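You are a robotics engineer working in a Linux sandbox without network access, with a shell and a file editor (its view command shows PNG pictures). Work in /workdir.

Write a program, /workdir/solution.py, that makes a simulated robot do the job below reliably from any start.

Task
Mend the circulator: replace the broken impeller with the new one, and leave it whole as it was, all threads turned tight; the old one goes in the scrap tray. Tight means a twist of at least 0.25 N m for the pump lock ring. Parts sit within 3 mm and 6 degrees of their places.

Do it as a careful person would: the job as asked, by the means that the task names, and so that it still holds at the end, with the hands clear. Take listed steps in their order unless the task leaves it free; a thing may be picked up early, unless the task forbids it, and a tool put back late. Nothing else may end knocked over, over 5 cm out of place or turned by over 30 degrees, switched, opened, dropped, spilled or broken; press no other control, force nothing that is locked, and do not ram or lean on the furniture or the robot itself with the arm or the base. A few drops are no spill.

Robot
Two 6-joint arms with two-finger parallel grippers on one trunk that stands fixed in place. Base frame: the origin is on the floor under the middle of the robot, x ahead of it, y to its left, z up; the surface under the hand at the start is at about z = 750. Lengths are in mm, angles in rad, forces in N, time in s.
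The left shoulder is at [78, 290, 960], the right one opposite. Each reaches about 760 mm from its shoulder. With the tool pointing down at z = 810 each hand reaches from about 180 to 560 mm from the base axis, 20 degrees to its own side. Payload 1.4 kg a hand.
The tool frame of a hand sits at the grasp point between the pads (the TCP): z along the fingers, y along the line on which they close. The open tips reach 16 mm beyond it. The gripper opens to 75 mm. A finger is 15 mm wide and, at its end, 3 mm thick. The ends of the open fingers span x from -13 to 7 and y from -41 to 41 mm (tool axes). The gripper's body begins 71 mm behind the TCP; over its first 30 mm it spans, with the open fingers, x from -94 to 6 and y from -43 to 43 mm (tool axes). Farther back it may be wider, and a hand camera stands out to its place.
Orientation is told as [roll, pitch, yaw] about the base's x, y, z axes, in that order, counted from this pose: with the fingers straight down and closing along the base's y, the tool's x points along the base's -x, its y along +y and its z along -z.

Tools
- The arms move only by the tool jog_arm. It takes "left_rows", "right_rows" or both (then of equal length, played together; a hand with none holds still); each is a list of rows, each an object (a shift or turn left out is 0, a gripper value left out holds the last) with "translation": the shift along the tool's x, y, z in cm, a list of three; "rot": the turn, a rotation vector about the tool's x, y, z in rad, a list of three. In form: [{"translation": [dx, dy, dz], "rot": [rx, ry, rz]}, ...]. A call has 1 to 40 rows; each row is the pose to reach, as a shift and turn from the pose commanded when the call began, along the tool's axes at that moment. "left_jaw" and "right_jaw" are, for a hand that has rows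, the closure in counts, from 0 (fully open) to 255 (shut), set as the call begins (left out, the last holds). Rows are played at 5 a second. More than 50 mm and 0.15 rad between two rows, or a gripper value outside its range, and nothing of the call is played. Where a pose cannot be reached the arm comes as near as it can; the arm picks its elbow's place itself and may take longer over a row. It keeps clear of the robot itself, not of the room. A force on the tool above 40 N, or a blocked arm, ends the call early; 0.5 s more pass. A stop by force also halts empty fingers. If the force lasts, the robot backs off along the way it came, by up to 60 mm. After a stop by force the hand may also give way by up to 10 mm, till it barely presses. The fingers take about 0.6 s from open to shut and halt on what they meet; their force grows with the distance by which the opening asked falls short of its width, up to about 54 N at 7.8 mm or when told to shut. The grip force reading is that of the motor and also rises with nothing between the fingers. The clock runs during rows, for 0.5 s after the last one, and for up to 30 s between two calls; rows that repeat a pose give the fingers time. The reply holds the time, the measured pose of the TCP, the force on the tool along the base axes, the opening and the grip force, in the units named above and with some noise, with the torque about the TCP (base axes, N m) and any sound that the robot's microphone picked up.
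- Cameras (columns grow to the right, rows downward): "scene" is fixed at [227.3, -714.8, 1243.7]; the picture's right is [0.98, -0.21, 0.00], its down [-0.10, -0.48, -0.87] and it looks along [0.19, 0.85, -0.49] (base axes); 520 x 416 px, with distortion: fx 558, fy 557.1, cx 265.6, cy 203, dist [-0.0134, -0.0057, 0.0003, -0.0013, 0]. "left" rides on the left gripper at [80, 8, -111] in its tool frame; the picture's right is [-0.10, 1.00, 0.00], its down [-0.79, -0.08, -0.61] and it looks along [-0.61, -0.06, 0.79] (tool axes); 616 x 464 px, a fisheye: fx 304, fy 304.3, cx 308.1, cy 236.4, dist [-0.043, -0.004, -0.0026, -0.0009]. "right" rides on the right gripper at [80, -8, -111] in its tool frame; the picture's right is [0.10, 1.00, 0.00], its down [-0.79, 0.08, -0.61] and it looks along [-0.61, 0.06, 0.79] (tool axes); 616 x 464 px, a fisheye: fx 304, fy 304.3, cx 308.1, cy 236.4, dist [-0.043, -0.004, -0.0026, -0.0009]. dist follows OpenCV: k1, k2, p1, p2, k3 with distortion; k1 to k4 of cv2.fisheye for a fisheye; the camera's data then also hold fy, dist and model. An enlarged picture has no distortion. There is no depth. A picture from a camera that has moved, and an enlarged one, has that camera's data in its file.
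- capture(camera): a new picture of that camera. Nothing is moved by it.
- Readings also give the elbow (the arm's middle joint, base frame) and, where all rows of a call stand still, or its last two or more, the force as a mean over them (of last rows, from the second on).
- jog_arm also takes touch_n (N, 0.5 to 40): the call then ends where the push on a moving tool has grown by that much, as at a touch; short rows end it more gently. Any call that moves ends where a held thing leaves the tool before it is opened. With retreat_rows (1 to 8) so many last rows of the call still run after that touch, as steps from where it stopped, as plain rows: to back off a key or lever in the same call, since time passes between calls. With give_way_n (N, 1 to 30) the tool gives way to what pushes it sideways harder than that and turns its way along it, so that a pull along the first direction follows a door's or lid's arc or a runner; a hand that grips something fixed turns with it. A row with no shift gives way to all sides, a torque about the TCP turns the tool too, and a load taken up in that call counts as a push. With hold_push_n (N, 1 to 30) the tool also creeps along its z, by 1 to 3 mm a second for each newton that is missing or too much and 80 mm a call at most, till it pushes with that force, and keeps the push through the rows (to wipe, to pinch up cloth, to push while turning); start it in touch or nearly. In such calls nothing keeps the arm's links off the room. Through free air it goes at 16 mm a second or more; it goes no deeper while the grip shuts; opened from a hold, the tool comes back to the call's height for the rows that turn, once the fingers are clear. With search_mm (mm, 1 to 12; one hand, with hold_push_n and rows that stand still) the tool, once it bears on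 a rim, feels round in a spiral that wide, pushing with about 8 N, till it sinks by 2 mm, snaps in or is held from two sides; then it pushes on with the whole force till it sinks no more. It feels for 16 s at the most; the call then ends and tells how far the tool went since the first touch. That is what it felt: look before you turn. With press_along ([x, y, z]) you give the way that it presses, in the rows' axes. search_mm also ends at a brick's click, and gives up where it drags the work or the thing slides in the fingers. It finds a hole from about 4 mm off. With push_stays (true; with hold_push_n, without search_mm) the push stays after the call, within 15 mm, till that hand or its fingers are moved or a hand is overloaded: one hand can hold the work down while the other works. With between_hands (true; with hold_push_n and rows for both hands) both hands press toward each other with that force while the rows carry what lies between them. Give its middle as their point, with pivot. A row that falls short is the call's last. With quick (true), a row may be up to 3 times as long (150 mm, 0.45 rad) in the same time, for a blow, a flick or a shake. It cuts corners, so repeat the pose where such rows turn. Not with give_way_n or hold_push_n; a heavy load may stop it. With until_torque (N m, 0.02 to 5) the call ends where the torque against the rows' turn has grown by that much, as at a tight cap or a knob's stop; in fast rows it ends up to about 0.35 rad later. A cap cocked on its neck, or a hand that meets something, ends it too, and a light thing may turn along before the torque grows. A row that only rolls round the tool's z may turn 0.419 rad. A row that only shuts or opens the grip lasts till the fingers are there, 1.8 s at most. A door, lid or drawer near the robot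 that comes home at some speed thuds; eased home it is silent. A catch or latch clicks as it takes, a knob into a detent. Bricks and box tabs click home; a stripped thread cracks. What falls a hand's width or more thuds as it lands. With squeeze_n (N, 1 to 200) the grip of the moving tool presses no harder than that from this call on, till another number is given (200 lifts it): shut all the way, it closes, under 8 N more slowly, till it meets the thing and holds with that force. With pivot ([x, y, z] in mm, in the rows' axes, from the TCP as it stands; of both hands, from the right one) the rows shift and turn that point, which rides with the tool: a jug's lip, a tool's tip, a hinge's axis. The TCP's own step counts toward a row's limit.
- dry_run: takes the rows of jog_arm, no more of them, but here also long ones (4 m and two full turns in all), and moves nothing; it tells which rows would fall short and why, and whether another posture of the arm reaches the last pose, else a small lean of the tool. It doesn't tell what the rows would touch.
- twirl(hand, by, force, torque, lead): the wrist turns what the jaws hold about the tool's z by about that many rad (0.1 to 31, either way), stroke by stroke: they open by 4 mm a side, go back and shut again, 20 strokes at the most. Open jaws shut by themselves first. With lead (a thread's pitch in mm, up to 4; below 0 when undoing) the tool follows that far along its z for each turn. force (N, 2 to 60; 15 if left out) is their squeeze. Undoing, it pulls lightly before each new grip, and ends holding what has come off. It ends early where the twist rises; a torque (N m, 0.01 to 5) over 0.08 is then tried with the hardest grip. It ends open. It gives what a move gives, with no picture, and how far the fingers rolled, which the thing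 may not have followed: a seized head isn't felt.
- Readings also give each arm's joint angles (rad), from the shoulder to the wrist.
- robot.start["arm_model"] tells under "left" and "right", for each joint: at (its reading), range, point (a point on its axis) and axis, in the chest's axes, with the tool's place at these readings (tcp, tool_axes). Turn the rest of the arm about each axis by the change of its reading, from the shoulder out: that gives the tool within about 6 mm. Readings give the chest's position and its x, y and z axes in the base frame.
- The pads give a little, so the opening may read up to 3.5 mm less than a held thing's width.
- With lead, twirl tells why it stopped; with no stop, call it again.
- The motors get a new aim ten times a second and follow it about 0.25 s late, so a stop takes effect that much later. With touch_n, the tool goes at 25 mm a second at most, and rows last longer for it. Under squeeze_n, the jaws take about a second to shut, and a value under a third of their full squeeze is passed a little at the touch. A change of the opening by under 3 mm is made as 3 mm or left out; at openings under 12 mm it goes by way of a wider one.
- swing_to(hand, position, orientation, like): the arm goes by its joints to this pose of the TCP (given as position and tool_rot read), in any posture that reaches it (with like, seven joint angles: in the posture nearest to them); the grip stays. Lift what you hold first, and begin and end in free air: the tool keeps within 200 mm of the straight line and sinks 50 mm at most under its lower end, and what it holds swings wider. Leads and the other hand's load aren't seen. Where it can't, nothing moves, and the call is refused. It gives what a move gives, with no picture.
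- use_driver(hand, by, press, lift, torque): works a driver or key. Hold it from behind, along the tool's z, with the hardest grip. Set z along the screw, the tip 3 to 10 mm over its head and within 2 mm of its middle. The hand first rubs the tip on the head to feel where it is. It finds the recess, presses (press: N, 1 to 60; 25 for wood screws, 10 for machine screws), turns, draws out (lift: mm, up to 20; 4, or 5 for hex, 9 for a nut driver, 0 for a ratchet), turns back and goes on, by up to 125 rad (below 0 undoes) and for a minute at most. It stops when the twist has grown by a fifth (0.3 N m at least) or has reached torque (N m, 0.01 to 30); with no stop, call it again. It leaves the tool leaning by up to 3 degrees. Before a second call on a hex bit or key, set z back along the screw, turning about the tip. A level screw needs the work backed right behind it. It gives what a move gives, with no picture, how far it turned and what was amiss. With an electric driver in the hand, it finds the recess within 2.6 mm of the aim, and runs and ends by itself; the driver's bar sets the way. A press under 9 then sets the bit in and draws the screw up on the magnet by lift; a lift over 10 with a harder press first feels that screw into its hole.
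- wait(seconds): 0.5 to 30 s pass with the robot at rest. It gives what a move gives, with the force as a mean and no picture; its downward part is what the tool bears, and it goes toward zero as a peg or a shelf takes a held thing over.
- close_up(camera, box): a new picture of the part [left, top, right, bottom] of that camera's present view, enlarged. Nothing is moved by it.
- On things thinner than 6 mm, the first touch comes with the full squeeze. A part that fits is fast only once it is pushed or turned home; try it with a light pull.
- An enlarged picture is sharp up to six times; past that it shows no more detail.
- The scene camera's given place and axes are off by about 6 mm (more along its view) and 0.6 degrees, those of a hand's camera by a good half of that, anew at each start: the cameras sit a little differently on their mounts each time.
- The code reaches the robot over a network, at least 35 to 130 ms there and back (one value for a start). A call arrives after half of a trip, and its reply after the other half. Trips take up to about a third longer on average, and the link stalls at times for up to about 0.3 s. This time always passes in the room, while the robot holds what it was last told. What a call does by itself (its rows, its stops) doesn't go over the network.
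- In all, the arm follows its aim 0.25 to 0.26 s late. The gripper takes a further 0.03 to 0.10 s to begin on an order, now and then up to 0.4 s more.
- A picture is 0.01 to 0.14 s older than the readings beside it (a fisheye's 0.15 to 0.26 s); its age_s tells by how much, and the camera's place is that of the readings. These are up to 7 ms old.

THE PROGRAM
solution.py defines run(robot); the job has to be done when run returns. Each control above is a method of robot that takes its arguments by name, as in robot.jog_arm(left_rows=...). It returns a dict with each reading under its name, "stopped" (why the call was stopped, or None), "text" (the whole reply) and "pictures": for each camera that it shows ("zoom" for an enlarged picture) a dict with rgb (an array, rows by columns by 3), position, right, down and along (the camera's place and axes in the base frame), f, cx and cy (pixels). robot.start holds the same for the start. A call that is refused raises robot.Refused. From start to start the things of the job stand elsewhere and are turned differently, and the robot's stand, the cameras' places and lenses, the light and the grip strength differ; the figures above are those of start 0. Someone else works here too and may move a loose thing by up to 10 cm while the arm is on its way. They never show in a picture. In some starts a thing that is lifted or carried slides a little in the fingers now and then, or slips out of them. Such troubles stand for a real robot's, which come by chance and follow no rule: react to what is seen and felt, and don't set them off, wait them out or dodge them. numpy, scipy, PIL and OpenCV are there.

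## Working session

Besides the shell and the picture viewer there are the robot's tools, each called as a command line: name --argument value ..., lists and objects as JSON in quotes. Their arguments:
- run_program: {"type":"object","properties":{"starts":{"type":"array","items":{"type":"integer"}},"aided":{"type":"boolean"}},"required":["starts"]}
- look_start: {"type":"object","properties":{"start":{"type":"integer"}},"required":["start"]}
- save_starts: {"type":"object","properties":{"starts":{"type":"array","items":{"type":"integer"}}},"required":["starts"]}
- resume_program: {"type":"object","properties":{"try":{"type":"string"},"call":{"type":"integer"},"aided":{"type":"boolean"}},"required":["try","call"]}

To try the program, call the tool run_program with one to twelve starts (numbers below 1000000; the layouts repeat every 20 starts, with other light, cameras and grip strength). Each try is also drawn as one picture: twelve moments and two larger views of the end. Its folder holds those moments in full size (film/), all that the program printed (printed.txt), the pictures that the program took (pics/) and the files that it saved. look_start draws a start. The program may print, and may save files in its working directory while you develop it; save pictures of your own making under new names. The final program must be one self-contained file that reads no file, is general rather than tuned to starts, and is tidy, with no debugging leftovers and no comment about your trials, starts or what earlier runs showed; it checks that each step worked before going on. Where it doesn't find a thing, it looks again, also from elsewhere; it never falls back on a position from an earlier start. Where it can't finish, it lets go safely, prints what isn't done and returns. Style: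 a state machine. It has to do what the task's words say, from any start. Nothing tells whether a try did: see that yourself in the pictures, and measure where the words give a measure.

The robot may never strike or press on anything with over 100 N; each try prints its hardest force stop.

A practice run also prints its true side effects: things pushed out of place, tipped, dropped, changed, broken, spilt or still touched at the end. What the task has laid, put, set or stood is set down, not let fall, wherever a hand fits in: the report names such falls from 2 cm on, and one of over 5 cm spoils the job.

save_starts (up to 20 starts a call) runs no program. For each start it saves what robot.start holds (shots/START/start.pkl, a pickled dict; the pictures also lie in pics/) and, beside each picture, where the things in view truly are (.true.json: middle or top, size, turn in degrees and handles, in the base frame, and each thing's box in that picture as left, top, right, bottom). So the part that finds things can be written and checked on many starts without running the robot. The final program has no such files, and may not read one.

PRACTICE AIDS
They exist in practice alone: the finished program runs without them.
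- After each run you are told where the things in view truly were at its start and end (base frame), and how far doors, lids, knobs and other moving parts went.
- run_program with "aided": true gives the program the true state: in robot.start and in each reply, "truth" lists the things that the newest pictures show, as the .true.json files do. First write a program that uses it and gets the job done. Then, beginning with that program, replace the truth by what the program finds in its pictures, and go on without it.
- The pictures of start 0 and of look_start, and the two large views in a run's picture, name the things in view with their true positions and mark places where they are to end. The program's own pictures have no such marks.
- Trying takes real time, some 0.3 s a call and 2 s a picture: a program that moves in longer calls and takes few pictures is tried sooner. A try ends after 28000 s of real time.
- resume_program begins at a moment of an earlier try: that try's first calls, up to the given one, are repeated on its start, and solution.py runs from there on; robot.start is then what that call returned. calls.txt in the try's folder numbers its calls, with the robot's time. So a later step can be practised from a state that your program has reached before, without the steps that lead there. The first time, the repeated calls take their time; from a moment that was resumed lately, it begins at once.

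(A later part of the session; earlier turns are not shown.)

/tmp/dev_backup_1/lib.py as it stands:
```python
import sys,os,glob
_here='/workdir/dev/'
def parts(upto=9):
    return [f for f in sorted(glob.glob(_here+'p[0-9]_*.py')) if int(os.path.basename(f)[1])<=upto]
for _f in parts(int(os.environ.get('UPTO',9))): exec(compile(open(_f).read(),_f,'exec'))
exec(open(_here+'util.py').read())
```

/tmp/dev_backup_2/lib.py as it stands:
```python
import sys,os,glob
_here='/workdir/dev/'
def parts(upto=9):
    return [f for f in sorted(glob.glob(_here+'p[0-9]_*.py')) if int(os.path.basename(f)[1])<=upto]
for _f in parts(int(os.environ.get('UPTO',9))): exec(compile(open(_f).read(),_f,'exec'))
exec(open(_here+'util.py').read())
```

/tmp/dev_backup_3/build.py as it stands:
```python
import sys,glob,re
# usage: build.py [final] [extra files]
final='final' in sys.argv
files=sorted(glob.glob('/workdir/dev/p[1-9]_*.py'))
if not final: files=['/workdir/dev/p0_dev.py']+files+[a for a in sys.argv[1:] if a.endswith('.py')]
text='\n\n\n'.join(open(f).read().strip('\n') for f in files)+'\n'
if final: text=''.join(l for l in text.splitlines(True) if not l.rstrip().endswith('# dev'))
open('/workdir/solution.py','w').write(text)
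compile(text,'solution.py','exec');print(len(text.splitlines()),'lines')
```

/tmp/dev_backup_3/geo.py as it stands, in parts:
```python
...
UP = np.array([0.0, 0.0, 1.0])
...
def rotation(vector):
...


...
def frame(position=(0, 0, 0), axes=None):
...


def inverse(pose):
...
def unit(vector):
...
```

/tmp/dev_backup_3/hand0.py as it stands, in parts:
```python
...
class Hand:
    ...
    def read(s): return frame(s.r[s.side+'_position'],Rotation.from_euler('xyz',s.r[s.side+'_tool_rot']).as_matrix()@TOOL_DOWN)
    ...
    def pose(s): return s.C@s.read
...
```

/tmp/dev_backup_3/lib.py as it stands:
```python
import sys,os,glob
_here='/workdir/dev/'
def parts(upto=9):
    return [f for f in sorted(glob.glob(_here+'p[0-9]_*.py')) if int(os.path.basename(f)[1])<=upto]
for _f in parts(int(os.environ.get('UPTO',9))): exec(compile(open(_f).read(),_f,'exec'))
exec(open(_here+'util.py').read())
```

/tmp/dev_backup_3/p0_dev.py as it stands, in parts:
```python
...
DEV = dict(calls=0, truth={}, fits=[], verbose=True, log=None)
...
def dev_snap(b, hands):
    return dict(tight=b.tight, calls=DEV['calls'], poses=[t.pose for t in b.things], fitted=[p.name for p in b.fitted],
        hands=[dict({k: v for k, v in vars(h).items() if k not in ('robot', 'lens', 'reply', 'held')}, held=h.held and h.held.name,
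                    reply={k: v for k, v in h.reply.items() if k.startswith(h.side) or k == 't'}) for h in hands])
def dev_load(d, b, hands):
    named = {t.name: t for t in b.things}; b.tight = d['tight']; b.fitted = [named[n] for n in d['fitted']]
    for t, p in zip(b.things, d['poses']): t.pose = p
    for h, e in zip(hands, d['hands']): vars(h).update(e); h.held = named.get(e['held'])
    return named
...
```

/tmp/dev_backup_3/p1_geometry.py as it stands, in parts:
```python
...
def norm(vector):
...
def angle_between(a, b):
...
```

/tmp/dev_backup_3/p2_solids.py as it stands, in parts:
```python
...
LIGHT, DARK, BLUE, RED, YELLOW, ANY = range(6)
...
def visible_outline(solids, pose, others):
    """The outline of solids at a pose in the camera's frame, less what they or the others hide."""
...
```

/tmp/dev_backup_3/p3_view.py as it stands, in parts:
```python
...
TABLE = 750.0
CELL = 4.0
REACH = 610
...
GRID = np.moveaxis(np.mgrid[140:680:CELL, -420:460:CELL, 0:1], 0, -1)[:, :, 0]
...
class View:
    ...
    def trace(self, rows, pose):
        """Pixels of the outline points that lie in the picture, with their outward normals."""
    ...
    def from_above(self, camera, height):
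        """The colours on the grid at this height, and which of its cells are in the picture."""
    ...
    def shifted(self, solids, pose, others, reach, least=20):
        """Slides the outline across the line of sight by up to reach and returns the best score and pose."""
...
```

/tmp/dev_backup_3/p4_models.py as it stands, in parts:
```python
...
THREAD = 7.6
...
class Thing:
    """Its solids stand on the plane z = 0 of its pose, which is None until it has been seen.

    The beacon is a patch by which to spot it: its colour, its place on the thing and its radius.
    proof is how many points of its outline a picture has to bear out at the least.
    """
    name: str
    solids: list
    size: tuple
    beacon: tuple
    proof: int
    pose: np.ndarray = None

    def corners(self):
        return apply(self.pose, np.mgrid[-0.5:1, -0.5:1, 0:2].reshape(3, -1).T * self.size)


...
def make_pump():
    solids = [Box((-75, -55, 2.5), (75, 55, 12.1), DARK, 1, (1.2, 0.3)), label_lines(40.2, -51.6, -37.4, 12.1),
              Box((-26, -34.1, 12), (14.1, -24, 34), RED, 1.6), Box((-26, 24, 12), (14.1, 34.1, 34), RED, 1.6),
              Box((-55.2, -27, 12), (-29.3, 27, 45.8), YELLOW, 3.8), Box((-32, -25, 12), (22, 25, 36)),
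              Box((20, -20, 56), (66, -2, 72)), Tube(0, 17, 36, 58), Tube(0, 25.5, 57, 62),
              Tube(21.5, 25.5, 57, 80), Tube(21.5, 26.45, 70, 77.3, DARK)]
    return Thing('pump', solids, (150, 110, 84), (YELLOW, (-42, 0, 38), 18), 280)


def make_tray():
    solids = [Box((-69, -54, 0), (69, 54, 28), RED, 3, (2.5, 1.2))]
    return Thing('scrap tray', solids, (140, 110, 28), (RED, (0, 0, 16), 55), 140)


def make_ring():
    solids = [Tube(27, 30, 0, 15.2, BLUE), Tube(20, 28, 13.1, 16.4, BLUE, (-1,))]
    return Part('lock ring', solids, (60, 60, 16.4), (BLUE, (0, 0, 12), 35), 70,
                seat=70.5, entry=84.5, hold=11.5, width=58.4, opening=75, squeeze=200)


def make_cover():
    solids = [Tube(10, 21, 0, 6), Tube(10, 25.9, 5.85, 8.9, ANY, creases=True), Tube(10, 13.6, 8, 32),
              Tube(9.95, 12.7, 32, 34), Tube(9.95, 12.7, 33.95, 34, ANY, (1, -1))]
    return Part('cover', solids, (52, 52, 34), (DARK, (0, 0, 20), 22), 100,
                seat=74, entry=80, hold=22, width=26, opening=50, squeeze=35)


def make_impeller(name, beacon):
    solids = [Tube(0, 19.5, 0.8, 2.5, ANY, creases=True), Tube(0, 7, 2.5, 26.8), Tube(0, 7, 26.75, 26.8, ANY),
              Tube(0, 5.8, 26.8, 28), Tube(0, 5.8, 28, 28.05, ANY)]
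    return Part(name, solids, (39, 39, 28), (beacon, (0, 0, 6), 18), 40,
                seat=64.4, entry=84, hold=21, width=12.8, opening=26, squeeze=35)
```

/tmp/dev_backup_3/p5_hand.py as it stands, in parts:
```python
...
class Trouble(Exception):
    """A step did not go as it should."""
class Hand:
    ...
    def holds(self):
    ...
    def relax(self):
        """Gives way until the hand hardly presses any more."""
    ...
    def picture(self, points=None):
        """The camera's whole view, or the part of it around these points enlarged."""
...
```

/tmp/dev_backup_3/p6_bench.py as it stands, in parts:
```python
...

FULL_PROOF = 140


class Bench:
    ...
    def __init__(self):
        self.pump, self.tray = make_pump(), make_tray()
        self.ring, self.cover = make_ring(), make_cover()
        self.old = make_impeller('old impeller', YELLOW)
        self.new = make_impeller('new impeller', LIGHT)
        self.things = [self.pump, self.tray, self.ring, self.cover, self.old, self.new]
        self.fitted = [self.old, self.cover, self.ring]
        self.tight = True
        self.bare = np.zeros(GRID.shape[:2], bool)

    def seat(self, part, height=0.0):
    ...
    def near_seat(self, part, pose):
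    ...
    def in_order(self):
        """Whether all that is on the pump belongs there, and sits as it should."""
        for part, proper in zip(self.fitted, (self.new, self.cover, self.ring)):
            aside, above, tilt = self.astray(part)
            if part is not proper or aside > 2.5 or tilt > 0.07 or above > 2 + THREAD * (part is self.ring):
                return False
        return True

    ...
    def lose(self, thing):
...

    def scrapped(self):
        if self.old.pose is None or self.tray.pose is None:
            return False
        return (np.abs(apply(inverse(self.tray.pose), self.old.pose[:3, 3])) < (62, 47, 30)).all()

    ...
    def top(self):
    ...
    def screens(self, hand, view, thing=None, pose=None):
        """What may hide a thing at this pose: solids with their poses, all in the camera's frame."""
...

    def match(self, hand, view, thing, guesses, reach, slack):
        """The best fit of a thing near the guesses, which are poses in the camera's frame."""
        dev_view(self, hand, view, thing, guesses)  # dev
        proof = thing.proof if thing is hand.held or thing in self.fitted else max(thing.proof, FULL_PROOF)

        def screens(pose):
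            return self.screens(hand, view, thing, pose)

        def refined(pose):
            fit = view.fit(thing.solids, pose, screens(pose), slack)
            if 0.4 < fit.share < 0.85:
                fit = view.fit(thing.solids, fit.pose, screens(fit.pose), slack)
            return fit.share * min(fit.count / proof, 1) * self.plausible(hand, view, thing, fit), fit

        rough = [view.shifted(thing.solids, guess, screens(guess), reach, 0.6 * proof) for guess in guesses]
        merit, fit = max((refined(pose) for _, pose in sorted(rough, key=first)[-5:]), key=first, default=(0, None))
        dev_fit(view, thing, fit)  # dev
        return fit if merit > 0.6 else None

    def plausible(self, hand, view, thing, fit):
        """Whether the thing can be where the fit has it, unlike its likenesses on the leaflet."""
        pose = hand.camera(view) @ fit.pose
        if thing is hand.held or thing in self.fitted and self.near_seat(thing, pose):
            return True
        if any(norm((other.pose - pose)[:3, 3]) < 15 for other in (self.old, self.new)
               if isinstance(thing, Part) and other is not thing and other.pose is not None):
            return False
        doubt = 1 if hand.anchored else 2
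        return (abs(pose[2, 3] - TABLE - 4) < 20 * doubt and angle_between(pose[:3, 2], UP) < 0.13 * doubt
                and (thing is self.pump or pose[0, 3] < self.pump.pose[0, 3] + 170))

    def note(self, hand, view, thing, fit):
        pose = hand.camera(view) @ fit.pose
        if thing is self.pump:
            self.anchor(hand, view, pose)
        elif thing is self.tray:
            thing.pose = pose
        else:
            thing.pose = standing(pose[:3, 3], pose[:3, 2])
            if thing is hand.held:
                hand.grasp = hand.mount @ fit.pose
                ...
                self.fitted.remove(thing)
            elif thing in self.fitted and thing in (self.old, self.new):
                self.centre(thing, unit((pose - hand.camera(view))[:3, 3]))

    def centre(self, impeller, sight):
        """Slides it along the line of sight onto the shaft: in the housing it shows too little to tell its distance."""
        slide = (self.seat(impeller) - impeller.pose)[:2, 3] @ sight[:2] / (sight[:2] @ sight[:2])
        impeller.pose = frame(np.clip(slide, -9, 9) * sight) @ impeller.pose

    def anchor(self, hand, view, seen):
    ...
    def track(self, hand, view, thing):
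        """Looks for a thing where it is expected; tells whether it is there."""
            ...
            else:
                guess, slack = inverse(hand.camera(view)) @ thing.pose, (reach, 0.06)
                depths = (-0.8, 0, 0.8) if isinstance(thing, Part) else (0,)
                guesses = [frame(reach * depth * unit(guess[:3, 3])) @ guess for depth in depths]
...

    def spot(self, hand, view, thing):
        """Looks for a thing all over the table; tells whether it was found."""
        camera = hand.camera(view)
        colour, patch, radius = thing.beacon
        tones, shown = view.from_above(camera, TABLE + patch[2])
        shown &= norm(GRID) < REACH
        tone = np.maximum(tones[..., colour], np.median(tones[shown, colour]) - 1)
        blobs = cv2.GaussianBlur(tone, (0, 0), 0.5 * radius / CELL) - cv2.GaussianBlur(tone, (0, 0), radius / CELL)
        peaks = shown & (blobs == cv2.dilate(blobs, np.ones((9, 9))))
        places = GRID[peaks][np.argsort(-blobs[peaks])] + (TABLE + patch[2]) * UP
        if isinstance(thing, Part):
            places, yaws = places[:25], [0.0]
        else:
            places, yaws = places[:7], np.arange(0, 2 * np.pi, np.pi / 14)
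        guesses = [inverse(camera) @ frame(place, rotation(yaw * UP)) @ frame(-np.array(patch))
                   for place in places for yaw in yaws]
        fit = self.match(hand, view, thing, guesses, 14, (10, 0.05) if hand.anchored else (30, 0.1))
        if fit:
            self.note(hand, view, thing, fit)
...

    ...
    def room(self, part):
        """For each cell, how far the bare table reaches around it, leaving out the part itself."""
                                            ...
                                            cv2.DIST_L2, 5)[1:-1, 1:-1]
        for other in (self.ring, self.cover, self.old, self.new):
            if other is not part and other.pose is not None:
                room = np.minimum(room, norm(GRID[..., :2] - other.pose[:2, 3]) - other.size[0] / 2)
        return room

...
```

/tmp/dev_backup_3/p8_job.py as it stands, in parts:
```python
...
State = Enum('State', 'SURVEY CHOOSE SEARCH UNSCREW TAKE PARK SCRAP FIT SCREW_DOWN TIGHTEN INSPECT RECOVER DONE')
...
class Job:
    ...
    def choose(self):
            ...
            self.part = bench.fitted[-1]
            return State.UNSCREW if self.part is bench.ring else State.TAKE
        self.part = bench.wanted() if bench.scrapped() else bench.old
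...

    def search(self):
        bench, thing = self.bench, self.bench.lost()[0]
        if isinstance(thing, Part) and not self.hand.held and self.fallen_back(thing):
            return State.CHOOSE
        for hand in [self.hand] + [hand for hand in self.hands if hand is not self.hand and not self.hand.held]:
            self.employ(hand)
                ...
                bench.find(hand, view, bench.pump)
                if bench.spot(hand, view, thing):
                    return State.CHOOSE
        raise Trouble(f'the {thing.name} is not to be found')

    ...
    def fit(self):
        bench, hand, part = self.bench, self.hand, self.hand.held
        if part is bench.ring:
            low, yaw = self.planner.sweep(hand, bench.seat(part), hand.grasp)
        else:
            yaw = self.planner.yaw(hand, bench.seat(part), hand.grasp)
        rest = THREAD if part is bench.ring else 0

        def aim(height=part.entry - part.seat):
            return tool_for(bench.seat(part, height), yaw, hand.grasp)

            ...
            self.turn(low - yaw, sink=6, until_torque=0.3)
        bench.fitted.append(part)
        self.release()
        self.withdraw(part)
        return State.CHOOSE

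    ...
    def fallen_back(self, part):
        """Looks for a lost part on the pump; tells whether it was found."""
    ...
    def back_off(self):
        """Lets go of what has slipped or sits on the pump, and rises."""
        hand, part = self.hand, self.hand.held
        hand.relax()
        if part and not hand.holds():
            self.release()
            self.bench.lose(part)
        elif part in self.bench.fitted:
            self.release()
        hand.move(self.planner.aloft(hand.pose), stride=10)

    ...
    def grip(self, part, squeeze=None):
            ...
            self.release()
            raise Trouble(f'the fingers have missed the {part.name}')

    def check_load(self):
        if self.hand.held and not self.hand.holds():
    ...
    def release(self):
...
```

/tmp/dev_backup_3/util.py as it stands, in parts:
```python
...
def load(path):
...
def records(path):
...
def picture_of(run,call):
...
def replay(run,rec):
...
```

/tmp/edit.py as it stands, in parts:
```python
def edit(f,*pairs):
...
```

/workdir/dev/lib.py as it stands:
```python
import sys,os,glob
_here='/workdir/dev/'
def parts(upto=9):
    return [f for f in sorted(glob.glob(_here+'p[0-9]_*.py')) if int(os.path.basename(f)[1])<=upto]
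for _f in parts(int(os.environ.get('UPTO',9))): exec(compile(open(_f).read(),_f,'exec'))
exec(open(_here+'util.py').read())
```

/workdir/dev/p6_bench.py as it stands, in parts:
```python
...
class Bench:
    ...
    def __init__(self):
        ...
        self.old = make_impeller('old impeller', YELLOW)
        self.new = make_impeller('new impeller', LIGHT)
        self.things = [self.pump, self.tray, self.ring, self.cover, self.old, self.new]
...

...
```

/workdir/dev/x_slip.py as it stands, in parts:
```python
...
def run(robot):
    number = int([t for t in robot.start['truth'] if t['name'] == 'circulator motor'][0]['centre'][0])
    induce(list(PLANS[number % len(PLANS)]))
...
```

```bash
cd /workdir; cat > /tmp/t42.py <<'E'
exec(open('/workdir/dev/lib.py').read())
import time,collections
DEV['save']=False; DEV['log']=open('/dev/null','w')
def peaks_of(b,h,view,thing,sign,n):
    camera=h.camera(view); colour,patch,radius=thing.beacon
    tones,shown=view.from_above(camera,TABLE+patch[2]); shown&=norm(GRID)<REACH
    tone=np.maximum(tones[...,colour],np.median(tones[shown,colour])-1)
    if sign=='busy':
        tone=np.minimum(np.hypot(*np.gradient(tones[...,LIGHT])),.3); s=1
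    else: s=sign
    blobs=s*(cv2.GaussianBlur(tone,(0,0),0.5*radius/CELL)-cv2.GaussianBlur(tone,(0,0),radius/CELL))
    peaks=shown&(blobs==cv2.dilate(blobs,np.ones((9,9))))
    return (GRID[peaks][np.argsort(-blobs[peaks])]+TABLE*UP)
for run in sorted(glob.glob('/workdir/runs/025_*'))+['/workdir/runs/024_start60']:
    done=set()
    for rec in records(run+'/looks.pkl'):
        if rec['thing']!='new impeller' or rec['calls'] in done: continue
        b,h,v,th=replay(run,rec)
        if not v.fisheye: continue
        if '024' in run and not 270<rec['calls']<380: continue
        done.add(rec['calls'])
        T=rec['truth']
        if 'new impeller' not in T or 'circulator motor' not in T: continue
        true=np.array(T['new impeller']['centre'])-np.array(T['circulator motor']['centre'])+b.pump.pose[:3,3]
        b.lose(th); cam=h.camera(v); out=[]
        tp=frame(np.r_[true[:2],750]); g=inverse(cam)@tp
        vis=len(v.trace(visible_outline(th.solids,g,b.screens(h,v,th,g)),g)[0])
        for sign in (1,-1,'busy'):
            pl=peaks_of(b,h,v,th,sign,25)
            d=norm((pl-true)[:,:2]); k=d.argmin()
            sc=[v.shifted(th.solids,inverse(cam)@frame(p),b.screens(h,v,th,inverse(cam)@frame(p)),14,84) for p in pl[:25]]
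            order=np.argsort([-s for s,_ in sc]); dd=[norm(((cam@sc[i][1])[:3,3]-true)[:2]) for i in order]
            r=[i for i,x in enumerate(dd) if x<17]
            out.append('%s: peak#%2d d%2.0f rank %s'%(sign,k,d[k],'%2d %.2f'%(r[0],sc[order[r[0]]][0]) if r else '--     '))
        print(run[-2:],'%3d'%rec['calls'],'z%d'%T['new impeller']['centre'][2],'vis%3d'%vis,' | '.join(out),flush=True)
E
python3 /tmp/t42.py
```

```text
61   6 z772 vis181 1: peak#15 d12 rank  0 0.89 | -1: peak# 5 d38 rank --      | busy: peak#52 d20 rank --     
62   6 z772 vis183 1: peak#23 d 6 rank 15 0.27 | -1: peak# 0 d39 rank --      | busy: peak#18 d18 rank --     
62  30 z764 vis184 1: peak#11 d60 rank --      | -1: peak# 0 d 4 rank  0 0.62 | busy: peak# 0 d 3 rank  1 0.59
62  33 z764 vis176 1: peak# 6 d55 rank --      | -1: peak# 0 d 9 rank  0 0.64 | busy: peak# 3 d22 rank  1 0.64
62  36 z764 vis184 1: peak#24 d31 rank 12 0.25 | -1: peak# 0 d 8 rank  0 0.65 | busy: peak# 0 d12 rank  0 0.65
62  39 z764 vis183 1: peak#28 d31 rank --      | -1: peak# 1 d 4 rank  0 0.55 | busy: peak# 2 d 5 rank  0 0.54
62  43 z764 vis182 1: peak#24 d40 rank --      | -1: peak# 0 d12 rank  1 0.62 | busy: peak# 0 d14 rank  1 0.62
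65   6 z772 vis184 1: peak#26 d12 rank --      | -1: peak#20 d30 rank --      | busy: peak#32 d18 rank --     
65  30 z764 vis184 1: peak#23 d24 rank  8 0.31 | -1: peak# 0 d 7 rank  2 0.57 | busy: peak# 0 d 8 rank  1 0.54
65  33 z764 vis178 1: peak#28 d37 rank --      | -1: peak# 0 d 7 rank  0 0.62 | busy: peak# 0 d 6 rank  0 0.60
65  36 z764 vis185 1: peak#30 d22 rank --      | -1: peak# 3 d 7 rank  1 0.53 | busy: peak# 0 d 8 rank  0 0.52
65  39 z764 vis183 1: peak#10 d44 rank --      | -1: peak#11 d 7 rank  1 0.56 | busy: peak# 2 d 3 rank  0 0.56
65  43 z764 vis182 1: peak#19 d22 rank 17 0.24 | -1: peak# 0 d11 rank  4 0.53 | busy: peak# 0 d11 rank  2 0.52
67   6 z772 vis183 1: peak#29 d 5 rank --      | -1: peak#20 d43 rank --      | busy: peak#47 d21 rank --     
68   6 z772 vis184 1: peak#13 d12 rank --      | -1: peak# 3 d45 rank --      | busy: peak#53 d24 rank --     
68  30 z764 vis184 1: peak#24 d13 rank  3 0.44 | -1: peak#11 d13 rank  4 0.52 | busy: peak# 1 d11 rank  2 0.53
68  33 z764 vis184 1: peak#22 d16 rank 14 0.27 | -1: peak# 9 d11 rank 13 0.44 | busy: peak# 1 d 8 rank 15 0.43
68  36 z764 vis183 1: peak#23 d47 rank --      | -1: peak#10 d13 rank  0 0.60 | busy: peak# 2 d 8 rank  1 0.60
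68  39 z764 vis180 1: peak#40 d21 rank --      | -1: peak# 5 d13 rank  1 0.65 | busy: peak# 1 d11 rank  1 0.65
68  43 z764 vis190 1: peak# 5 d50 rank --      | -1: peak# 0 d23 rank  6 0.49 | busy: peak# 0 d24 rank  6 0.50
69   6 z772 vis184 1: peak# 3 d 7 rank  0 0.89 | -1: peak# 0 d41 rank --      | busy: peak#37 d13 rank --     
69  31 z764 vis184 1: peak#20 d34 rank --      | -1: peak# 1 d 7 rank  0 0.62 | busy: peak# 2 d 8 rank  0 0.62
69  34 z764 vis184 1: peak#25 d34 rank --      | -1: peak# 1 d 3 rank  2 0.60 | busy: peak# 0 d 6 rank  0 0.59
69  37 z764 vis191 1: peak#19 d34 rank --      | -1: peak# 1 d10 rank  0 0.61 | busy: peak# 0 d12 rank  0 0.61
69  40 z764 vis142 1: peak#26 d39 rank --      | -1: peak#21 d 8 rank  2 0.53 | busy: peak#18 d12 rank  2 0.53
69  44 z764 vis181 1: peak#15 d33 rank --      | -1: peak# 0 d 8 rank  1 0.53 | busy: peak# 0 d12 rank  1 0.51
71   6 z772 vis184 1: peak#20 d32 rank --      | -1: peak# 8 d17 rank 10 0.47 | busy: peak#18 d24 rank  8 0.46
71  32 z764 vis184 1: peak#18 d44 rank --      | -1: peak# 2 d 6 rank  7 0.53 | busy: peak# 0 d 9 rank  2 0.54
71  35 z764 vis184 1: peak#15 d42 rank --      | -1: peak# 1 d 5 rank  0 0.60 | busy: peak# 1 d10 rank  0 0.60
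71  38 z764 vis185 1: peak#12 d47 rank --      | -1: peak#24 d 6 rank  0 0.53 | busy: peak# 0 d 6 rank  0 0.53
71  41 z764 vis 84 1: peak#12 d51 rank --      | -1: peak# 0 d10 rank 23 0.00 | busy: peak# 0 d12 rank  2 0.48
71  45 z764 vis190 1: peak#15 d42 rank --      | -1: peak# 7 d 6 rank  4 0.54 | busy: peak# 0 d 4 rank  1 0.54
72   6 z772 vis183 1: peak#21 d10 rank --      | -1: peak# 7 d39 rank --      | busy: peak#33 d29 rank --     
72  30 z764 vis185 1: peak#32 d36 rank --      | -1: peak#12 d 8 rank 12 0.44 | busy: peak# 0 d 6 rank  6 0.45
72  33 z764 vis183 1: peak#31 d39 rank --      | -1: peak# 0 d 7 rank 15 0.40 | busy: peak# 0 d 4 rank 15 0.41
72  36 z764 vis136 1: peak#17 d94 rank --      | -1: peak#37 d62 rank --      | busy: peak# 5 d 2 rank  1 0.52
72  39 z764 vis183 1: peak#46 d17 rank --      | -1: peak# 8 d 8 rank  0 0.64 | busy: peak# 0 d 7 rank  0 0.63
72  43 z764 vis190 1: peak#26 d46 rank --      | -1: peak# 0 d18 rank 10 0.45 | busy: peak# 0 d14 rank 12 0.44
60 275 z764 vis182 1: peak#17 d22 rank  7 0.42 | -1: peak#15 d 5 rank  0 0.67 | busy: peak# 8 d 9 rank  1 0.65
60 283 z764 vis182 1: peak#17 d22 rank  8 0.43 | -1: peak#19 d 9 rank  0 0.63 | busy: peak# 9 d 9 rank  1 0.63
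60 298 z764 vis180 1: peak#16 d22 rank  3 0.50 | -1: peak#23 d 5 rank  1 0.65 | busy: peak# 8 d 9 rank  1 0.63
60 333 z764 vis182 1: peak#21 d22 rank --      | -1: peak# 5 d42 rank --      | busy: peak# 8 d 5 rank  1 0.60
60 335 z764 vis183 1: peak#12 d32 rank --      | -1: peak# 7 d 7 rank 13 0.45 | busy: peak#20 d 8 rank  6 0.44
60 337 z764 vis176 1: peak# 5 d28 rank --      | -1: peak# 5 d 8 rank 12 0.47 | busy: peak#14 d12 rank  5 0.48
60 339 z764 vis184 1: peak#26 d30 rank --      | -1: peak#10 d46 rank --      | busy: peak#15 d 5 rank --     
60 341 z764 vis177 1: peak#11 d31 rank --      | -1: peak#31 d37 rank --      | busy: peak#24 d 3 rank --     
60 344 z764 vis177 1: peak#14 d31 rank --      | -1: peak#19 d 1 rank  3 0.58 | busy: peak#36 d10 rank --     
60 346 z764 vis174 1: peak#12 d37 rank --      | -1: peak#32 d 5 rank --      | busy: peak#38 d10 rank --     
60 348 z764 vis178 1: peak#25 d28 rank --      | -1: peak#19 d 5 rank  1 0.66 | busy: peak#26 d34 rank --     
60 350 z764 vis176 1: peak#25 d28 rank --      | -1: peak#21 d10 rank  0 0.64 | busy: peak#35 d10 rank --     
```

```bash
cd /workdir; nproc; cat > /tmp/t43.py <<'E'
exec(open('/workdir/dev/lib.py').read())
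import time,collections,pickle
DEV['save']=False; DEV['log']=open('/dev/null','w')
# collect whole views with the true place of the new impeller
cases=[]
for run in sorted(glob.glob('/workdir/runs/025_*')+glob.glob('/workdir/runs/023_*')+glob.glob('/workdir/runs/021_*'))+['/workdir/runs/024_start60']:
    done=set(); recs=records(run+'/looks.pkl')
    caps=[int(l.split()[0]) for l in open(run+'/calls.txt') if l.split()[-1]=='capture']
    for rec in recs:
        if rec['thing']!='new impeller' or rec['calls'] not in caps: continue
        side=rec['hands'][0]['side']
        if (rec['calls'],side) in done: continue
        if '024' in run and not 270<rec['calls']<380: continue
        done.add((rec['calls'],side))
        call=[c for c in caps if c<=rec['calls'] and side in picture_of(run,c)][-1]
        T=rec['truth']
        if 'new impeller' not in T or 'circulator motor' not in T: continue
        true=np.array(T['new impeller']['centre'])-np.array(T['circulator motor']['centre'])+rec['poses'][0][:3,3]+[0,0,28]
        cases.append((run,dict(rec,calls=call),true))
pickle.dump(cases,open('/tmp/cases_new.pkl','wb'));print(len(cases))
E
python3 /tmp/t43.py
cat > /tmp/t44.py <<'E'
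exec(open('/workdir/dev/lib.py').read())
import time,collections,pickle
from multiprocessing import Pool
DEV['save']=False; DEV['log']=open('/dev/null','w')
cases=pickle.load(open('/tmp/cases_new.pkl','rb'))
def one(case):
    run,rec,true=case
    b,h,v,th=replay(run,rec); b.lose(th); cam=h.camera(v)
    g=inverse(cam)@frame(true)
    vis=len(v.trace(visible_outline(th.solids,g,b.screens(h,v,th,g)),g)[0])
    t=time.time()
    tones,shown=v.from_above(cam,TABLE+6); shown&=(norm(GRID)<REACH)&(GRID[...,0]<b.pump.pose[0,3]+170)
    pl=GRID[::6,::6][shown[::6,::6]]+(TABLE+4)*UP
    sc=[v.shifted(th.solids,inverse(cam)@frame(p),b.screens(h,v,th,inverse(cam)@frame(p)),12,84) for p in pl]
    sc.sort(key=lambda s:-s[0]); top=[]
    for s,p in sc:
        if all(norm((p-q)[:3,3])>15 for _,q in top): top.append((s,p))
        if len(top)==20: break
    t1=time.time()-t
    near=lambda p: norm(np.cross(unit(g[:3,3]),p[:3,3]))<10
    r=[i for i,(s,p) in enumerate(top) if near(p)]
    fits=[v.fit(th.solids,p,b.screens(h,v,th,p),(4,.03)) for s,p in top]
    mer=[f.share*min(f.count/110,1) for f in fits]; o=np.argsort(mer)[::-1]
    r2=[k for k,i in enumerate(o) if near(fits[i].pose)]
    return '%s %3d %s z%d vis%3d n%d %.1fs rough %s refined %s best other %.2f'%(run[-11:],rec['calls'],h.side[0],true[2],vis,len(pl),t1,'%2d %.2f'%(r[0],top[r[0]][0]) if r else '--     ','%2d %.2f'%(r2[0],mer[o[r2[0]]]) if r2 else '--     ',max(m for m,f in zip(mer,fits) if not near(f.pose)))
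with Pool(4) as P:
    for l in P.imap(one,cases): print(l,flush=True)
E
OMP_NUM_THREADS=1 python3 /tmp/t44.py
```

```text
2
80
021_start29   3 r z758 vis176 n466 10.8s rough  0 0.87 refined  0 0.83 best other 0.37
021_start30   3 r z758 vis174 n385 9.2s rough  0 0.79 refined  0 0.79 best other 0.33
021_start31   3 r z758 vis175 n428 10.6s rough  0 0.81 refined  0 0.80 best other 0.46
021_start32   3 r z758 vis175 n383 9.6s rough  0 0.83 refined  0 0.87 best other 0.37
021_start33   3 r z758 vis175 n441 10.5s rough  1 0.73 refined  0 0.83 best other 0.32
021_start33 183 l z758 vis179 n196 7.1s rough  0 0.84 refined  0 0.77 best other 0.33
021_start33 188 r z758 vis  0 n48 1.7s rough --      refined --      best other 0.29
021_start33 191 r z758 vis175 n454 10.2s rough  0 0.85 refined  0 0.85 best other 0.76
021_start34   3 r z758 vis174 n442 10.0s rough  0 0.81 refined  0 0.82 best other 0.37
021_start36   3 r z758 vis174 n413 10.1s rough  0 0.85 refined  0 0.88 best other 0.42
021_start37   3 r z758 vis177 n426 10.7s rough  0 0.83 refined  0 0.85 best other 0.35
021_start38   3 r z758 vis175 n418 10.9s rough  0 0.71 refined  0 0.82 best other 0.35
021_start39   3 r z758 vis176 n440 12.0s rough  0 0.82 refined  0 0.81 best other 0.35
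021_start39   6 l z758 vis181 n451 12.2s rough  0 0.87 refined  0 0.85 best other 0.40
021_start41   3 r z758 vis174 n457 12.4s rough  0 0.75 refined  0 0.89 best other 0.49
021_start46   3 r z758 vis175 n467 12.1s rough  0 0.74 refined  0 0.85 best other 0.45
023_start35   9 r z758 vis175 n385 9.9s rough  0 0.78 refined  0 0.83 best other 0.44
023_start40   3 r z758 vis174 n444 11.0s rough  0 0.73 refined  0 0.81 best other 0.33
023_start42   3 r z758 vis177 n479 11.8s rough  0 0.87 refined  0 0.90 best other 0.34
023_start43   3 r z758 vis176 n428 10.6s rough  0 0.86 refined  0 0.90 best other 0.48
023_start44   3 r z758 vis176 n388 9.2s rough  0 0.85 refined  0 0.84 best other 0.31
023_start45   3 r z758 vis175 n430 10.8s rough  0 0.83 refined  0 0.88 best other 0.41
023_start47   3 r z758 vis174 n417 10.4s rough  0 0.80 refined  0 0.90 best other 0.42
023_start48   3 r z758 vis175 n404 9.9s rough  0 0.81 refined  0 0.80 best other 0.35
023_start49   3 r z758 vis176 n451 11.0s rough  0 0.86 refined  0 0.85 best other 0.41
023_start50   3 r z758 vis173 n399 9.1s rough  0 0.83 refined  0 0.85 best other 0.45
023_start53   3 r z758 vis175 n449 10.3s rough  0 0.75 refined  0 0.86 best other 0.37
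023_start55   3 r z758 vis175 n378 8.9s rough  0 0.75 refined  0 0.87 best other 0.41
023_start55 168 l z758 vis178 n120 5.5s rough  0 0.82 refined  0 0.77 best other 0.22
025_start61   3 r z758 vis174 n455 10.4s rough  0 0.77 refined  0 0.87 best other 0.54
025_start62   3 r z758 vis176 n460 10.5s rough  0 0.88 refined  0 0.89 best other 0.48
025_start62  30 l z750 vis184 n442 10.0s rough  2 0.64 refined  0 0.61 best other 0.36
025_start62  33 l z750 vis176 n387 9.3s rough  0 0.68 refined  0 0.66 best other 0.39
025_start62  36 l z750 vis184 n450 10.8s rough  0 0.67 refined  0 0.62 best other 0.42
025_start62  39 l z750 vis183 n633 14.3s rough  0 0.60 refined  0 0.69 best other 0.49
025_start62  43 l z750 vis182 n399 9.9s rough  1 0.67 refined  0 0.50 best other 0.27
025_start65   3 r z758 vis174 n423 9.9s rough  0 0.82 refined  0 0.85 best other 0.45
025_start65  30 l z750 vis184 n445 10.0s rough  3 0.60 refined  0 0.70 best other 0.36
025_start65  33 l z750 vis178 n389 9.7s rough  1 0.66 refined  0 0.66 best other 0.45
025_start65  36 l z750 vis185 n439 10.8s rough  4 0.57 refined  0 0.54 best other 0.41
025_start65  39 l z750 vis183 n634 14.4s rough  8 0.57 refined  0 0.63 best other 0.45
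025_start65  43 l z750 vis182 n378 10.1s rough  5 0.57 refined  0 0.56 best other 0.49
025_start67   3 r z758 vis174 n409 9.3s rough  1 0.79 refined  0 0.84 best other 0.44
025_start67   6 l z758 vis180 n393 8.9s rough  0 0.87 refined  0 0.87 best other 0.33
025_start68   3 r z758 vis175 n418 9.9s rough  0 0.83 refined  0 0.83 best other 0.38
025_start68  30 l z750 vis184 n417 10.5s rough  9 0.56 refined  0 0.51 best other 0.35
025_start68  33 l z750 vis184 n390 10.5s rough --      refined --      best other 0.45
025_start68  36 l z750 vis183 n396 10.6s rough  3 0.62 refined  0 0.71 best other 0.31
025_start68  39 l z750 vis180 n605 15.3s rough  2 0.67 refined  0 0.64 best other 0.41
025_start68  43 l z750 vis190 n302 9.0s rough --      refined --      best other 0.34
025_start69   3 r z758 vis176 n440 11.5s rough  0 0.85 refined  0 0.78 best other 0.33
025_start69  31 r z750 vis184 n437 11.3s rough  3 0.61 refined  0 0.67 best other 0.35
025_start69  34 r z750 vis184 n385 9.2s rough  3 0.63 refined  0 0.57 best other 0.33
025_start69  37 r z750 vis191 n426 10.4s rough  2 0.65 refined  0 0.49 best other 0.29
025_start69  40 r z750 vis142 n628 14.8s rough  4 0.60 refined  2 0.39 best other 0.39
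025_start69  44 r z750 vis181 n353 9.2s rough  5 0.56 refined  0 0.49 best other 0.29
025_start71   3 r z758 vis175 n434 11.3s rough  0 0.82 refined  0 0.83 best other 0.48
025_start71  32 l z750 vis184 n437 11.4s rough  9 0.57 refined  0 0.63 best other 0.41
025_start71  35 l z750 vis184 n393 10.8s rough  0 0.67 refined  0 0.58 best other 0.51
025_start71  38 l z750 vis185 n431 11.9s rough  6 0.55 refined  0 0.60 best other 0.57
025_start71  41 l z750 vis 84 n621 23.7s rough --      refined --      best other 0.40
025_start71  45 l z750 vis190 n327 17.0s rough  2 0.57 refined  0 0.46 best other 0.26
025_start72   3 r z758 vis176 n386 17.5s rough  0 0.85 refined  0 0.86 best other 0.32
025_start72  30 l z750 vis185 n390 22.4s rough --      refined --      best other 0.37
025_start72  33 l z750 vis183 n342 21.3s rough --      refined --      best other 0.32
025_start72  36 l z750 vis136 n387 23.5s rough 14 0.49 refined  6 0.31 best other 0.35
025_start72  39 l z750 vis183 n577 32.8s rough  5 0.63 refined  0 0.59 best other 0.40
025_start72  43 l z750 vis190 n356 21.4s rough --      refined --      best other 0.34
024_start60 275 l z750 vis182 n231 13.8s rough  1 0.65 refined  1 0.57 best other 0.65
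024_start60 283 l z750 vis182 n220 13.0s rough  1 0.61 refined  2 0.54 best other 0.64
024_start60 298 l z750 vis180 n224 14.8s rough  2 0.65 refined  1 0.54 best other 0.64
024_start60 333 l z750 vis182 n236 14.9s rough  3 0.61 refined  1 0.52 best other 0.67
024_start60 335 l z750 vis183 n453 21.6s rough --      refined --      best other 0.71
024_start60 337 l z750 vis176 n404 20.2s rough --      refined --      best other 0.72
024_start60 339 l z750 vis184 n441 19.5s rough --      refined --      best other 0.51
024_start60 341 l z750 vis177 n632 27.1s rough --      refined --      best other 0.41
024_start60 344 r z750 vis177 n464 19.2s rough  8 0.61 refined  1 0.59 best other 0.85
024_start60 346 r z750 vis174 n389 17.2s rough 16 0.56 refined --      best other 0.71
024_start60 348 r z750 vis178 n448 15.0s rough  3 0.67 refined  1 0.57 best other 0.82
024_start60 350 r z750 vis176 n630 12.6s rough  4 0.65 refined  0 0.59 best other 0.39
```

```bash
cd /workdir; cat > /tmp/ed1.py <<'E'
exec(open('/tmp/edit.py').read())
edit('p4_models.py',
('''    The beacon is a patch by which to spot it: its colour, its place on the thing and its radius.
    proof is how many points of its outline a picture has to bear out at the least.
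''','''    proof is how many points of its outline a picture has to bear out at the least.
    A large thing has a beacon, a patch by which to spot it: its colour, its place on the thing and its radius.
'''),
('''    beacon: tuple
    proof: int
''','''    proof: int
    beacon: tuple = None
'''),
("(150, 110, 84), (YELLOW, (-42, 0, 38), 18), 280)","(150, 110, 84), 280, (YELLOW, (-42, 0, 38), 18))"),
("(140, 110, 28), (RED, (0, 0, 16), 55), 140)","(140, 110, 28), 140, (RED, (0, 0, 16), 55))"),
("(60, 60, 16.4), (BLUE, (0, 0, 12), 35), 70,","(60, 60, 16.4), 70,"),
("(52, 52, 34), (DARK, (0, 0, 20), 22), 100,","(52, 52, 34), 100,"),
("def make_impeller(name, beacon):","def make_impeller(name):"),
("(39, 39, 28), (beacon, (0, 0, 6), 18), 40,\n                seat","(39, 39, 28), 40, seat"))
edit('p6_bench.py',
("FULL_PROOF = 140\n","FULL_PROOF = 120\nCERTAIN, LIKELY = 0.6, 0.4\n"),
('''        self.old = make_impeller('old impeller', YELLOW)
        self.new = make_impeller('new impeller', LIGHT)
''','''        self.old, self.new = make_impeller('old impeller'), make_impeller('new impeller')
'''),
('''        self.tight = True
''','''        self.fallen = set()
        self.tight = True
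'''),
('''            if part is not proper or aside > 2.5 or tilt > 0.07 or above > 2 + THREAD * (part is self.ring):
                return False
''','''            seated = aside < 2.5 and tilt < 0.07 and above < 2 + THREAD * (part is self.ring)
            if part is not proper or part in self.fallen or not seated:
                return False
'''),
("if self.old.pose is None or self.tray.pose is None:","if self.old.pose is None or self.tray.pose is None or self.old in self.fallen:"),
("def match(self, hand, view, thing, guesses, reach, slack):","def match(self, hand, view, thing, guesses, reach, slack, least=CERTAIN):"),
('''        merit, fit = max((refined(pose) for _, pose in sorted(rough, key=first)[-5:]), key=first, default=(0, None))
''','''        best = sorted(rough, key=first, reverse=True)[:5 + len(rough) // 16]
        merit, fit = max((refined(pose) for _, pose in best), key=first, default=(0, None))
'''),
("return fit if merit > 0.6 else None","return fit if merit > least else None"),
('''        pose = hand.camera(view) @ fit.pose
        if thing is hand.held or thing in self.fitted and self.near_seat(thing, pose):
            return True
        if any(norm((other.pose - pose)[:3, 3]) < 15 for other in (self.old, self.new)
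               if isinstance(thing, Part) and other is not thing and other.pose is not None):
            return False
        doubt = 1 if hand.anchored else 2
        return (abs(pose[2, 3] - TABLE - 4) < 20 * doubt and angle_between(pose[:3, 2], UP) < 0.13 * doubt
                and (thing is self.pump or pose[0, 3] < self.pump.pose[0, 3] + 170))
''','''        pose = self.placed(hand, view, thing, fit)
        if thing is hand.held:
            return True
        if thing in self.fitted and self.near_seat(thing, pose):
            return not self.on_shaft(thing, pose) or norm((pose - self.pump.pose)[:2, 3]) < 2.5
        if any(norm((other.pose - pose)[:3, 3]) < 25 for other in (self.old, self.new)
               if isinstance(thing, Part) and other is not thing and other.pose is not None):
            return False
        doubt = 1 if hand.anchored else 2
        tilt = 0.3 if isinstance(thing, Part) else 0.13 * doubt
        return (abs(pose[2, 3] - TABLE - 4) < 20 * doubt and angle_between(pose[:3, 2], UP) < tilt
                and (thing is self.pump or pose[0, 3] < self.pump.pose[0, 3] + 170))

    def on_shaft(self, thing, pose):
        return thing in (self.old, self.new) and self.near_seat(thing, pose) and pose[2, 3] < TABLE + thing.entry - 6

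    def placed(self, hand, view, thing, fit):
        """The fit's pose in the room.

        An impeller in the housing shows too little to tell its distance, so it is slid along the line of sight.
        """
        pose = hand.camera(view) @ fit.pose
        if thing in self.fitted and self.on_shaft(thing, pose):
            sight = unit((pose - hand.camera(view))[:3, 3])
            slide = (self.pump.pose - pose)[:2, 3] @ sight[:2] / (sight[:2] @ sight[:2])
            return frame(np.clip(slide, -9, 9) * sight) @ pose
        return pose
'''),
('''        pose = hand.camera(view) @ fit.pose
        if thing is self.pump:
''','''        pose = self.placed(hand, view, thing, fit)
        if thing is self.pump:
'''),
('''            elif thing in self.fitted and thing in (self.old, self.new):
                self.centre(thing, unit((pose - hand.camera(view))[:3, 3]))

    def centre(self, impeller, sight):
        """Slides it along the line of sight onto the shaft: in the housing it shows too little to tell its distance."""
        slide = (self.seat(impeller) - impeller.pose)[:2, 3] @ sight[:2] / (sight[:2] @ sight[:2])
        impeller.pose = frame(np.clip(slide, -9, 9) * sight) @ impeller.pose
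''',''),
('''    def spot(self, hand, view, thing):
        """Looks for a thing all over the table; tells whether it was found."""
        camera = hand.camera(view)
        colour, patch, radius = thing.beacon
        tones, shown = view.from_above(camera, TABLE + patch[2])
        shown &= norm(GRID) < REACH
        tone = np.maximum(tones[..., colour], np.median(tones[shown, colour]) - 1)
        blobs = cv2.GaussianBlur(tone, (0, 0), 0.5 * radius / CELL) - cv2.GaussianBlur(tone, (0, 0), radius / CELL)
        peaks = shown & (blobs == cv2.dilate(blobs, np.ones((9, 9))))
        places = GRID[peaks][np.argsort(-blobs[peaks])] + (TABLE + patch[2]) * UP
        if isinstance(thing, Part):
            places, yaws = places[:25], [0.0]
        else:
            places, yaws = places[:7], np.arange(0, 2 * np.pi, np.pi / 14)
        guesses = [inverse(camera) @ frame(place, rotation(yaw * UP)) @ frame(-np.array(patch))
                   for place in places for yaw in yaws]
        fit = self.match(hand, view, thing, guesses, 14, (10, 0.05) if hand.anchored else (30, 0.1))
''','''    def places(self, camera, view, thing):
        """The poses at which to try a thing: wherever its beacon shows, or else all over the table."""
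        if thing.beacon is None:
            shown = view.from_above(camera, TABLE)[1] & (GRID[..., 0] < self.pump.pose[0, 3] + 170)
            return [frame(place + (TABLE + 4) * UP) for place in GRID[::6, ::6][shown[::6, ::6]] if norm(place) < REACH]
        colour, patch, radius = thing.beacon
        tones, shown = view.from_above(camera, TABLE + patch[2])
        shown &= norm(GRID) < REACH
        tone = np.maximum(tones[..., colour], np.median(tones[shown, colour]) - 1)
        blobs = cv2.GaussianBlur(tone, (0, 0), 0.5 * radius / CELL) - cv2.GaussianBlur(tone, (0, 0), radius / CELL)
        peaks = shown & (blobs == cv2.dilate(blobs, np.ones((9, 9))))
        return [frame(place + (TABLE + patch[2]) * UP, rotation(yaw * UP)) @ frame(-np.array(patch))
                for place in GRID[peaks][np.argsort(-blobs[peaks])[:7]] for yaw in np.arange(0, 2 * np.pi, np.pi / 14)]

    def spot(self, hand, view, thing, least=CERTAIN):
        """Looks for a thing all over the table; tells whether it was found."""
        camera = hand.camera(view)
        guesses = [inverse(camera) @ place for place in self.places(camera, view, thing)]
        fit = self.match(hand, view, thing, guesses, 14, (10, 0.05) if hand.anchored else (30, 0.1), least)
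'''))
edit('p8_job.py',
("return State.UNSCREW if self.part is bench.ring else State.TAKE","return State.UNSCREW if self.part is bench.ring and self.part not in bench.fallen else State.TAKE"),
('''        if isinstance(thing, Part) and not self.hand.held and self.fallen_back(thing):
            return State.CHOOSE
''',''),
('''                if bench.spot(hand, view, thing):
                    return State.CHOOSE
        raise''','''                if bench.spot(hand, view, thing, LIKELY) and bench.track(hand, hand.picture(thing.corners()), thing):
                    return State.CHOOSE
                bench.lose(thing)
        if isinstance(thing, Part) and not self.hand.held and self.fallen_back(thing):
            return State.CHOOSE
        raise'''),
('''        bench.fitted.append(part)
        try:''','''        bench.fitted.append(part)
        bench.fallen.add(part)
        try:'''),
('''        hand, part = self.hand, self.hand.held
        hand.relax()
        if part and not hand.holds():
            self.release()
            self.bench.lose(part)
        elif part in self.bench.fitted:
            self.release()
''','''        bench, hand, part = self.bench, self.hand, self.hand.held
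        hand.relax()
        if part in bench.fitted:
            self.release()
        elif part and not hand.holds():
            self.release()
            bench.lose(part)
            bench.fallen.add(part)
'''),
('''            raise Trouble(f'the fingers have missed the {part.name}')
''','''            raise Trouble(f'the fingers have missed the {part.name}')
        self.bench.fallen.discard(part)
'''))
edit('p0_dev.py',
("return dict(tight=b.tight,","return dict(fallen=[p.name for p in b.fallen], tight=b.tight,"),
("b.tight = d['tight'];","b.tight = d['tight']; b.fallen = {named[n] for n in d.get('fallen', [])};"))
E
python3 /tmp/ed1.py; python3 dev/build.py
cat > /tmp/t45.py <<'E'
exec(open('/workdir/dev/lib.py').read())
import time,collections,pickle
from multiprocessing import Pool
DEV['save']=False; DEV['log']=open('/dev/null','w')
cases=pickle.load(open('/tmp/cases_new.pkl','rb'))
cases=[c for i,c in enumerate(cases) if i>28]
def one(case):
    run,rec,true=case
    b,h,v,th=replay(run,rec); b.lose(th); t=time.time()
    keep=[];m=b.match
    def mm(*a): r=m(*a); keep.append(r); return r
    b.match=mm
    ok=b.spot(h,v,th,LIKELY)
    return '%s %3d %s z%d %.1fs '%(run[-11:],rec['calls'],h.side[0],true[2],time.time()-t)+('%.2f/%d %s'%(keep[0].share,keep[0].count,(th.pose[:3,3]-true).round()) if ok else '--')
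with Pool(2) as P:
    for l in P.imap(one,cases): print(l,flush=True)
E
OMP_NUM_THREADS=1 python3 /tmp/t45.py
```

```text
1465 lines
025_start61   3 r z758 15.9s 0.88/153 [ 4.  6. -3.]
025_start62   3 r z758 16.1s 0.88/157 [-1. -2.  3.]
025_start62  30 l z750 15.4s 0.63/116 [-6.  6.  7.]
025_start62  33 l z750 14.7s 0.64/113 [-4.  8.  6.]
025_start62  36 l z750 16.3s 0.62/112 [-4.  3.  3.]
025_start62  39 l z750 21.5s 0.68/121 [-10.   7.  12.]
025_start62  43 l z750 16.0s 0.65/119 [-1.  6.  4.]
025_start65   3 r z758 13.1s 0.88/154 [-2. -3.  5.]
025_start65  30 l z750 11.5s 0.75/138 [-3.  6.  4.]
025_start65  33 l z750 10.9s 0.69/121 [-3.  6.  3.]
025_start65  36 l z750 12.5s 0.59/108 [-2.  4.  2.]
025_start65  39 l z750 17.3s 0.61/111 [-4.  2.  0.]
025_start65  43 l z750 10.4s 0.59/108 [-2.  4.  0.]
025_start67   3 r z758 9.4s 0.85/151 [-3. -4.  5.]
025_start67   6 l z758 9.1s 0.87/160 [-5. -2.  4.]
025_start68   3 r z758 9.4s 0.84/148 [-7. -1.  4.]
025_start68  30 l z750 9.6s 0.59/109 [-15.  -5.  12.]
025_start68  33 l z750 9.6s 0.55/90 [ 169. -515.    8.]
025_start68  36 l z750 9.1s 0.71/130 [-12.  -5.   8.]
025_start68  39 l z750 15.2s 0.67/122 [-13.  -1.   5.]
025_start68  43 l z750 8.5s 0.54/91 [ 137. -363.   14.]
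025_start69   3 r z758 10.5s 0.80/144 [-4. -5.  8.]
025_start69  31 r z750 10.8s 0.68/125 [-1.  1. -1.]
025_start69  34 r z750 10.3s 0.63/115 [-7. -3. 10.]
025_start69  37 r z750 11.1s 0.53/102 [-2.  0.  2.]
025_start69  40 r z750 16.2s 0.55/101 [   4. -241.   -7.]
025_start69  44 r z750 9.9s 0.54/98 [-4.  3.  5.]
025_start71   3 r z758 12.0s 0.85/151 [-5. -7.  6.]
025_start71  32 l z750 12.3s 0.68/125 [-7.  2. 13.]
025_start71  35 l z750 12.4s 0.61/112 [-4.  2.  6.]
025_start71  38 l z750 13.4s 0.60/105 [ -92. -395.   20.]
025_start71  41 l z750 17.9s 0.55/101 [ -95. -147.  -12.]
025_start71  45 l z750 10.6s 0.55/105 [-0.  2.  4.]
025_start72   3 r z758 9.4s 0.87/154 [-1. -1.  2.]
025_start72  30 l z750 10.1s --
025_start72  33 l z750 7.2s --
025_start72  36 l z750 7.7s 0.56/92 [ -18. -563.   -9.]
025_start72  39 l z750 11.9s 0.62/113 [-10.  -3.   7.]
025_start72  43 l z750 7.3s --
024_start60 275 l z750 5.4s 0.59/107 [-5. -6. 15.]
024_start60 283 l z750 5.0s 0.62/112 [-5. -6. 15.]
024_start60 298 l z750 5.5s 0.57/104 [ 1. -1.  2.]
024_start60 333 l z750 5.4s 0.58/106 [-2. -0.  8.]
024_start60 335 l z750 8.6s 0.67/81 [-79. -85.  11.]
024_start60 337 l z750 8.6s 0.54/93 [-117. -150.   21.]
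024_start60 339 l z750 9.6s 0.67/126 [-80. -85.  11.]
024_start60 341 l z750 13.3s 0.53/94 [  -7. -390.  -11.]
024_start60 344 r z750 9.0s 0.73/125 [-85. -88.  21.]
024_start60 346 r z750 8.1s 0.52/92 [10. 24. -6.]
024_start60 348 r z750 9.1s 0.63/114 [-8. -5. 13.]
024_start60 350 r z750 12.0s 0.62/108 [-3. -6.  0.]
```

```bash
cd /workdir; cat > /tmp/ed2.py <<'E'
exec(open('/tmp/edit.py').read())
edit('p6_bench.py',
('''        self.things = [self.pump, self.tray, self.ring, self.cover, self.old, self.new]
''','''        self.parts = [self.ring, self.cover, self.old, self.new]
        self.things = [self.pump, self.tray] + self.parts
'''),
('''        if any(norm((other.pose - pose)[:3, 3]) < 25 for other in (self.old, self.new)
               if isinstance(thing, Part) and other is not thing and other.pose is not None):
            return False
        doubt = 1 if hand.anchored else 2
        tilt = 0.3 if isinstance(thing, Part) else 0.13 * doubt
''','''        if thing in self.parts and any(norm((other.pose - pose)[:3, 3]) < 25 for other in self.others(thing)):
            return False
        doubt = 1 if hand.anchored else 2
        tilt = 0.3 if thing in self.parts else 0.13 * doubt
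'''),
('''    def scrapped(self):''','''    def others(self, part):
        return [other for other in self.parts if other is not part and other.pose is not None]

    def scrapped(self):'''),
('''        for other in (self.ring, self.cover, self.old, self.new):
            if other is not part and other.pose is not None:
                room = np.minimum(room, norm(GRID[..., :2] - other.pose[:2, 3]) - other.size[0] / 2)
''','''        for other in self.others(part):
            room = np.minimum(room, norm(GRID[..., :2] - other.pose[:2, 3]) - other.size[0] / 2)
'''),
("if isinstance(thing, Part) else (0,)","if thing in self.parts else (0,)"))
edit('p8_job.py',("if isinstance(thing, Part) and not self.hand.held","if thing in bench.parts and not self.hand.held"))
E
python3 /tmp/ed2.py; python3 dev/build.py dev/x_slip.py
```

```text
1499 lines
```

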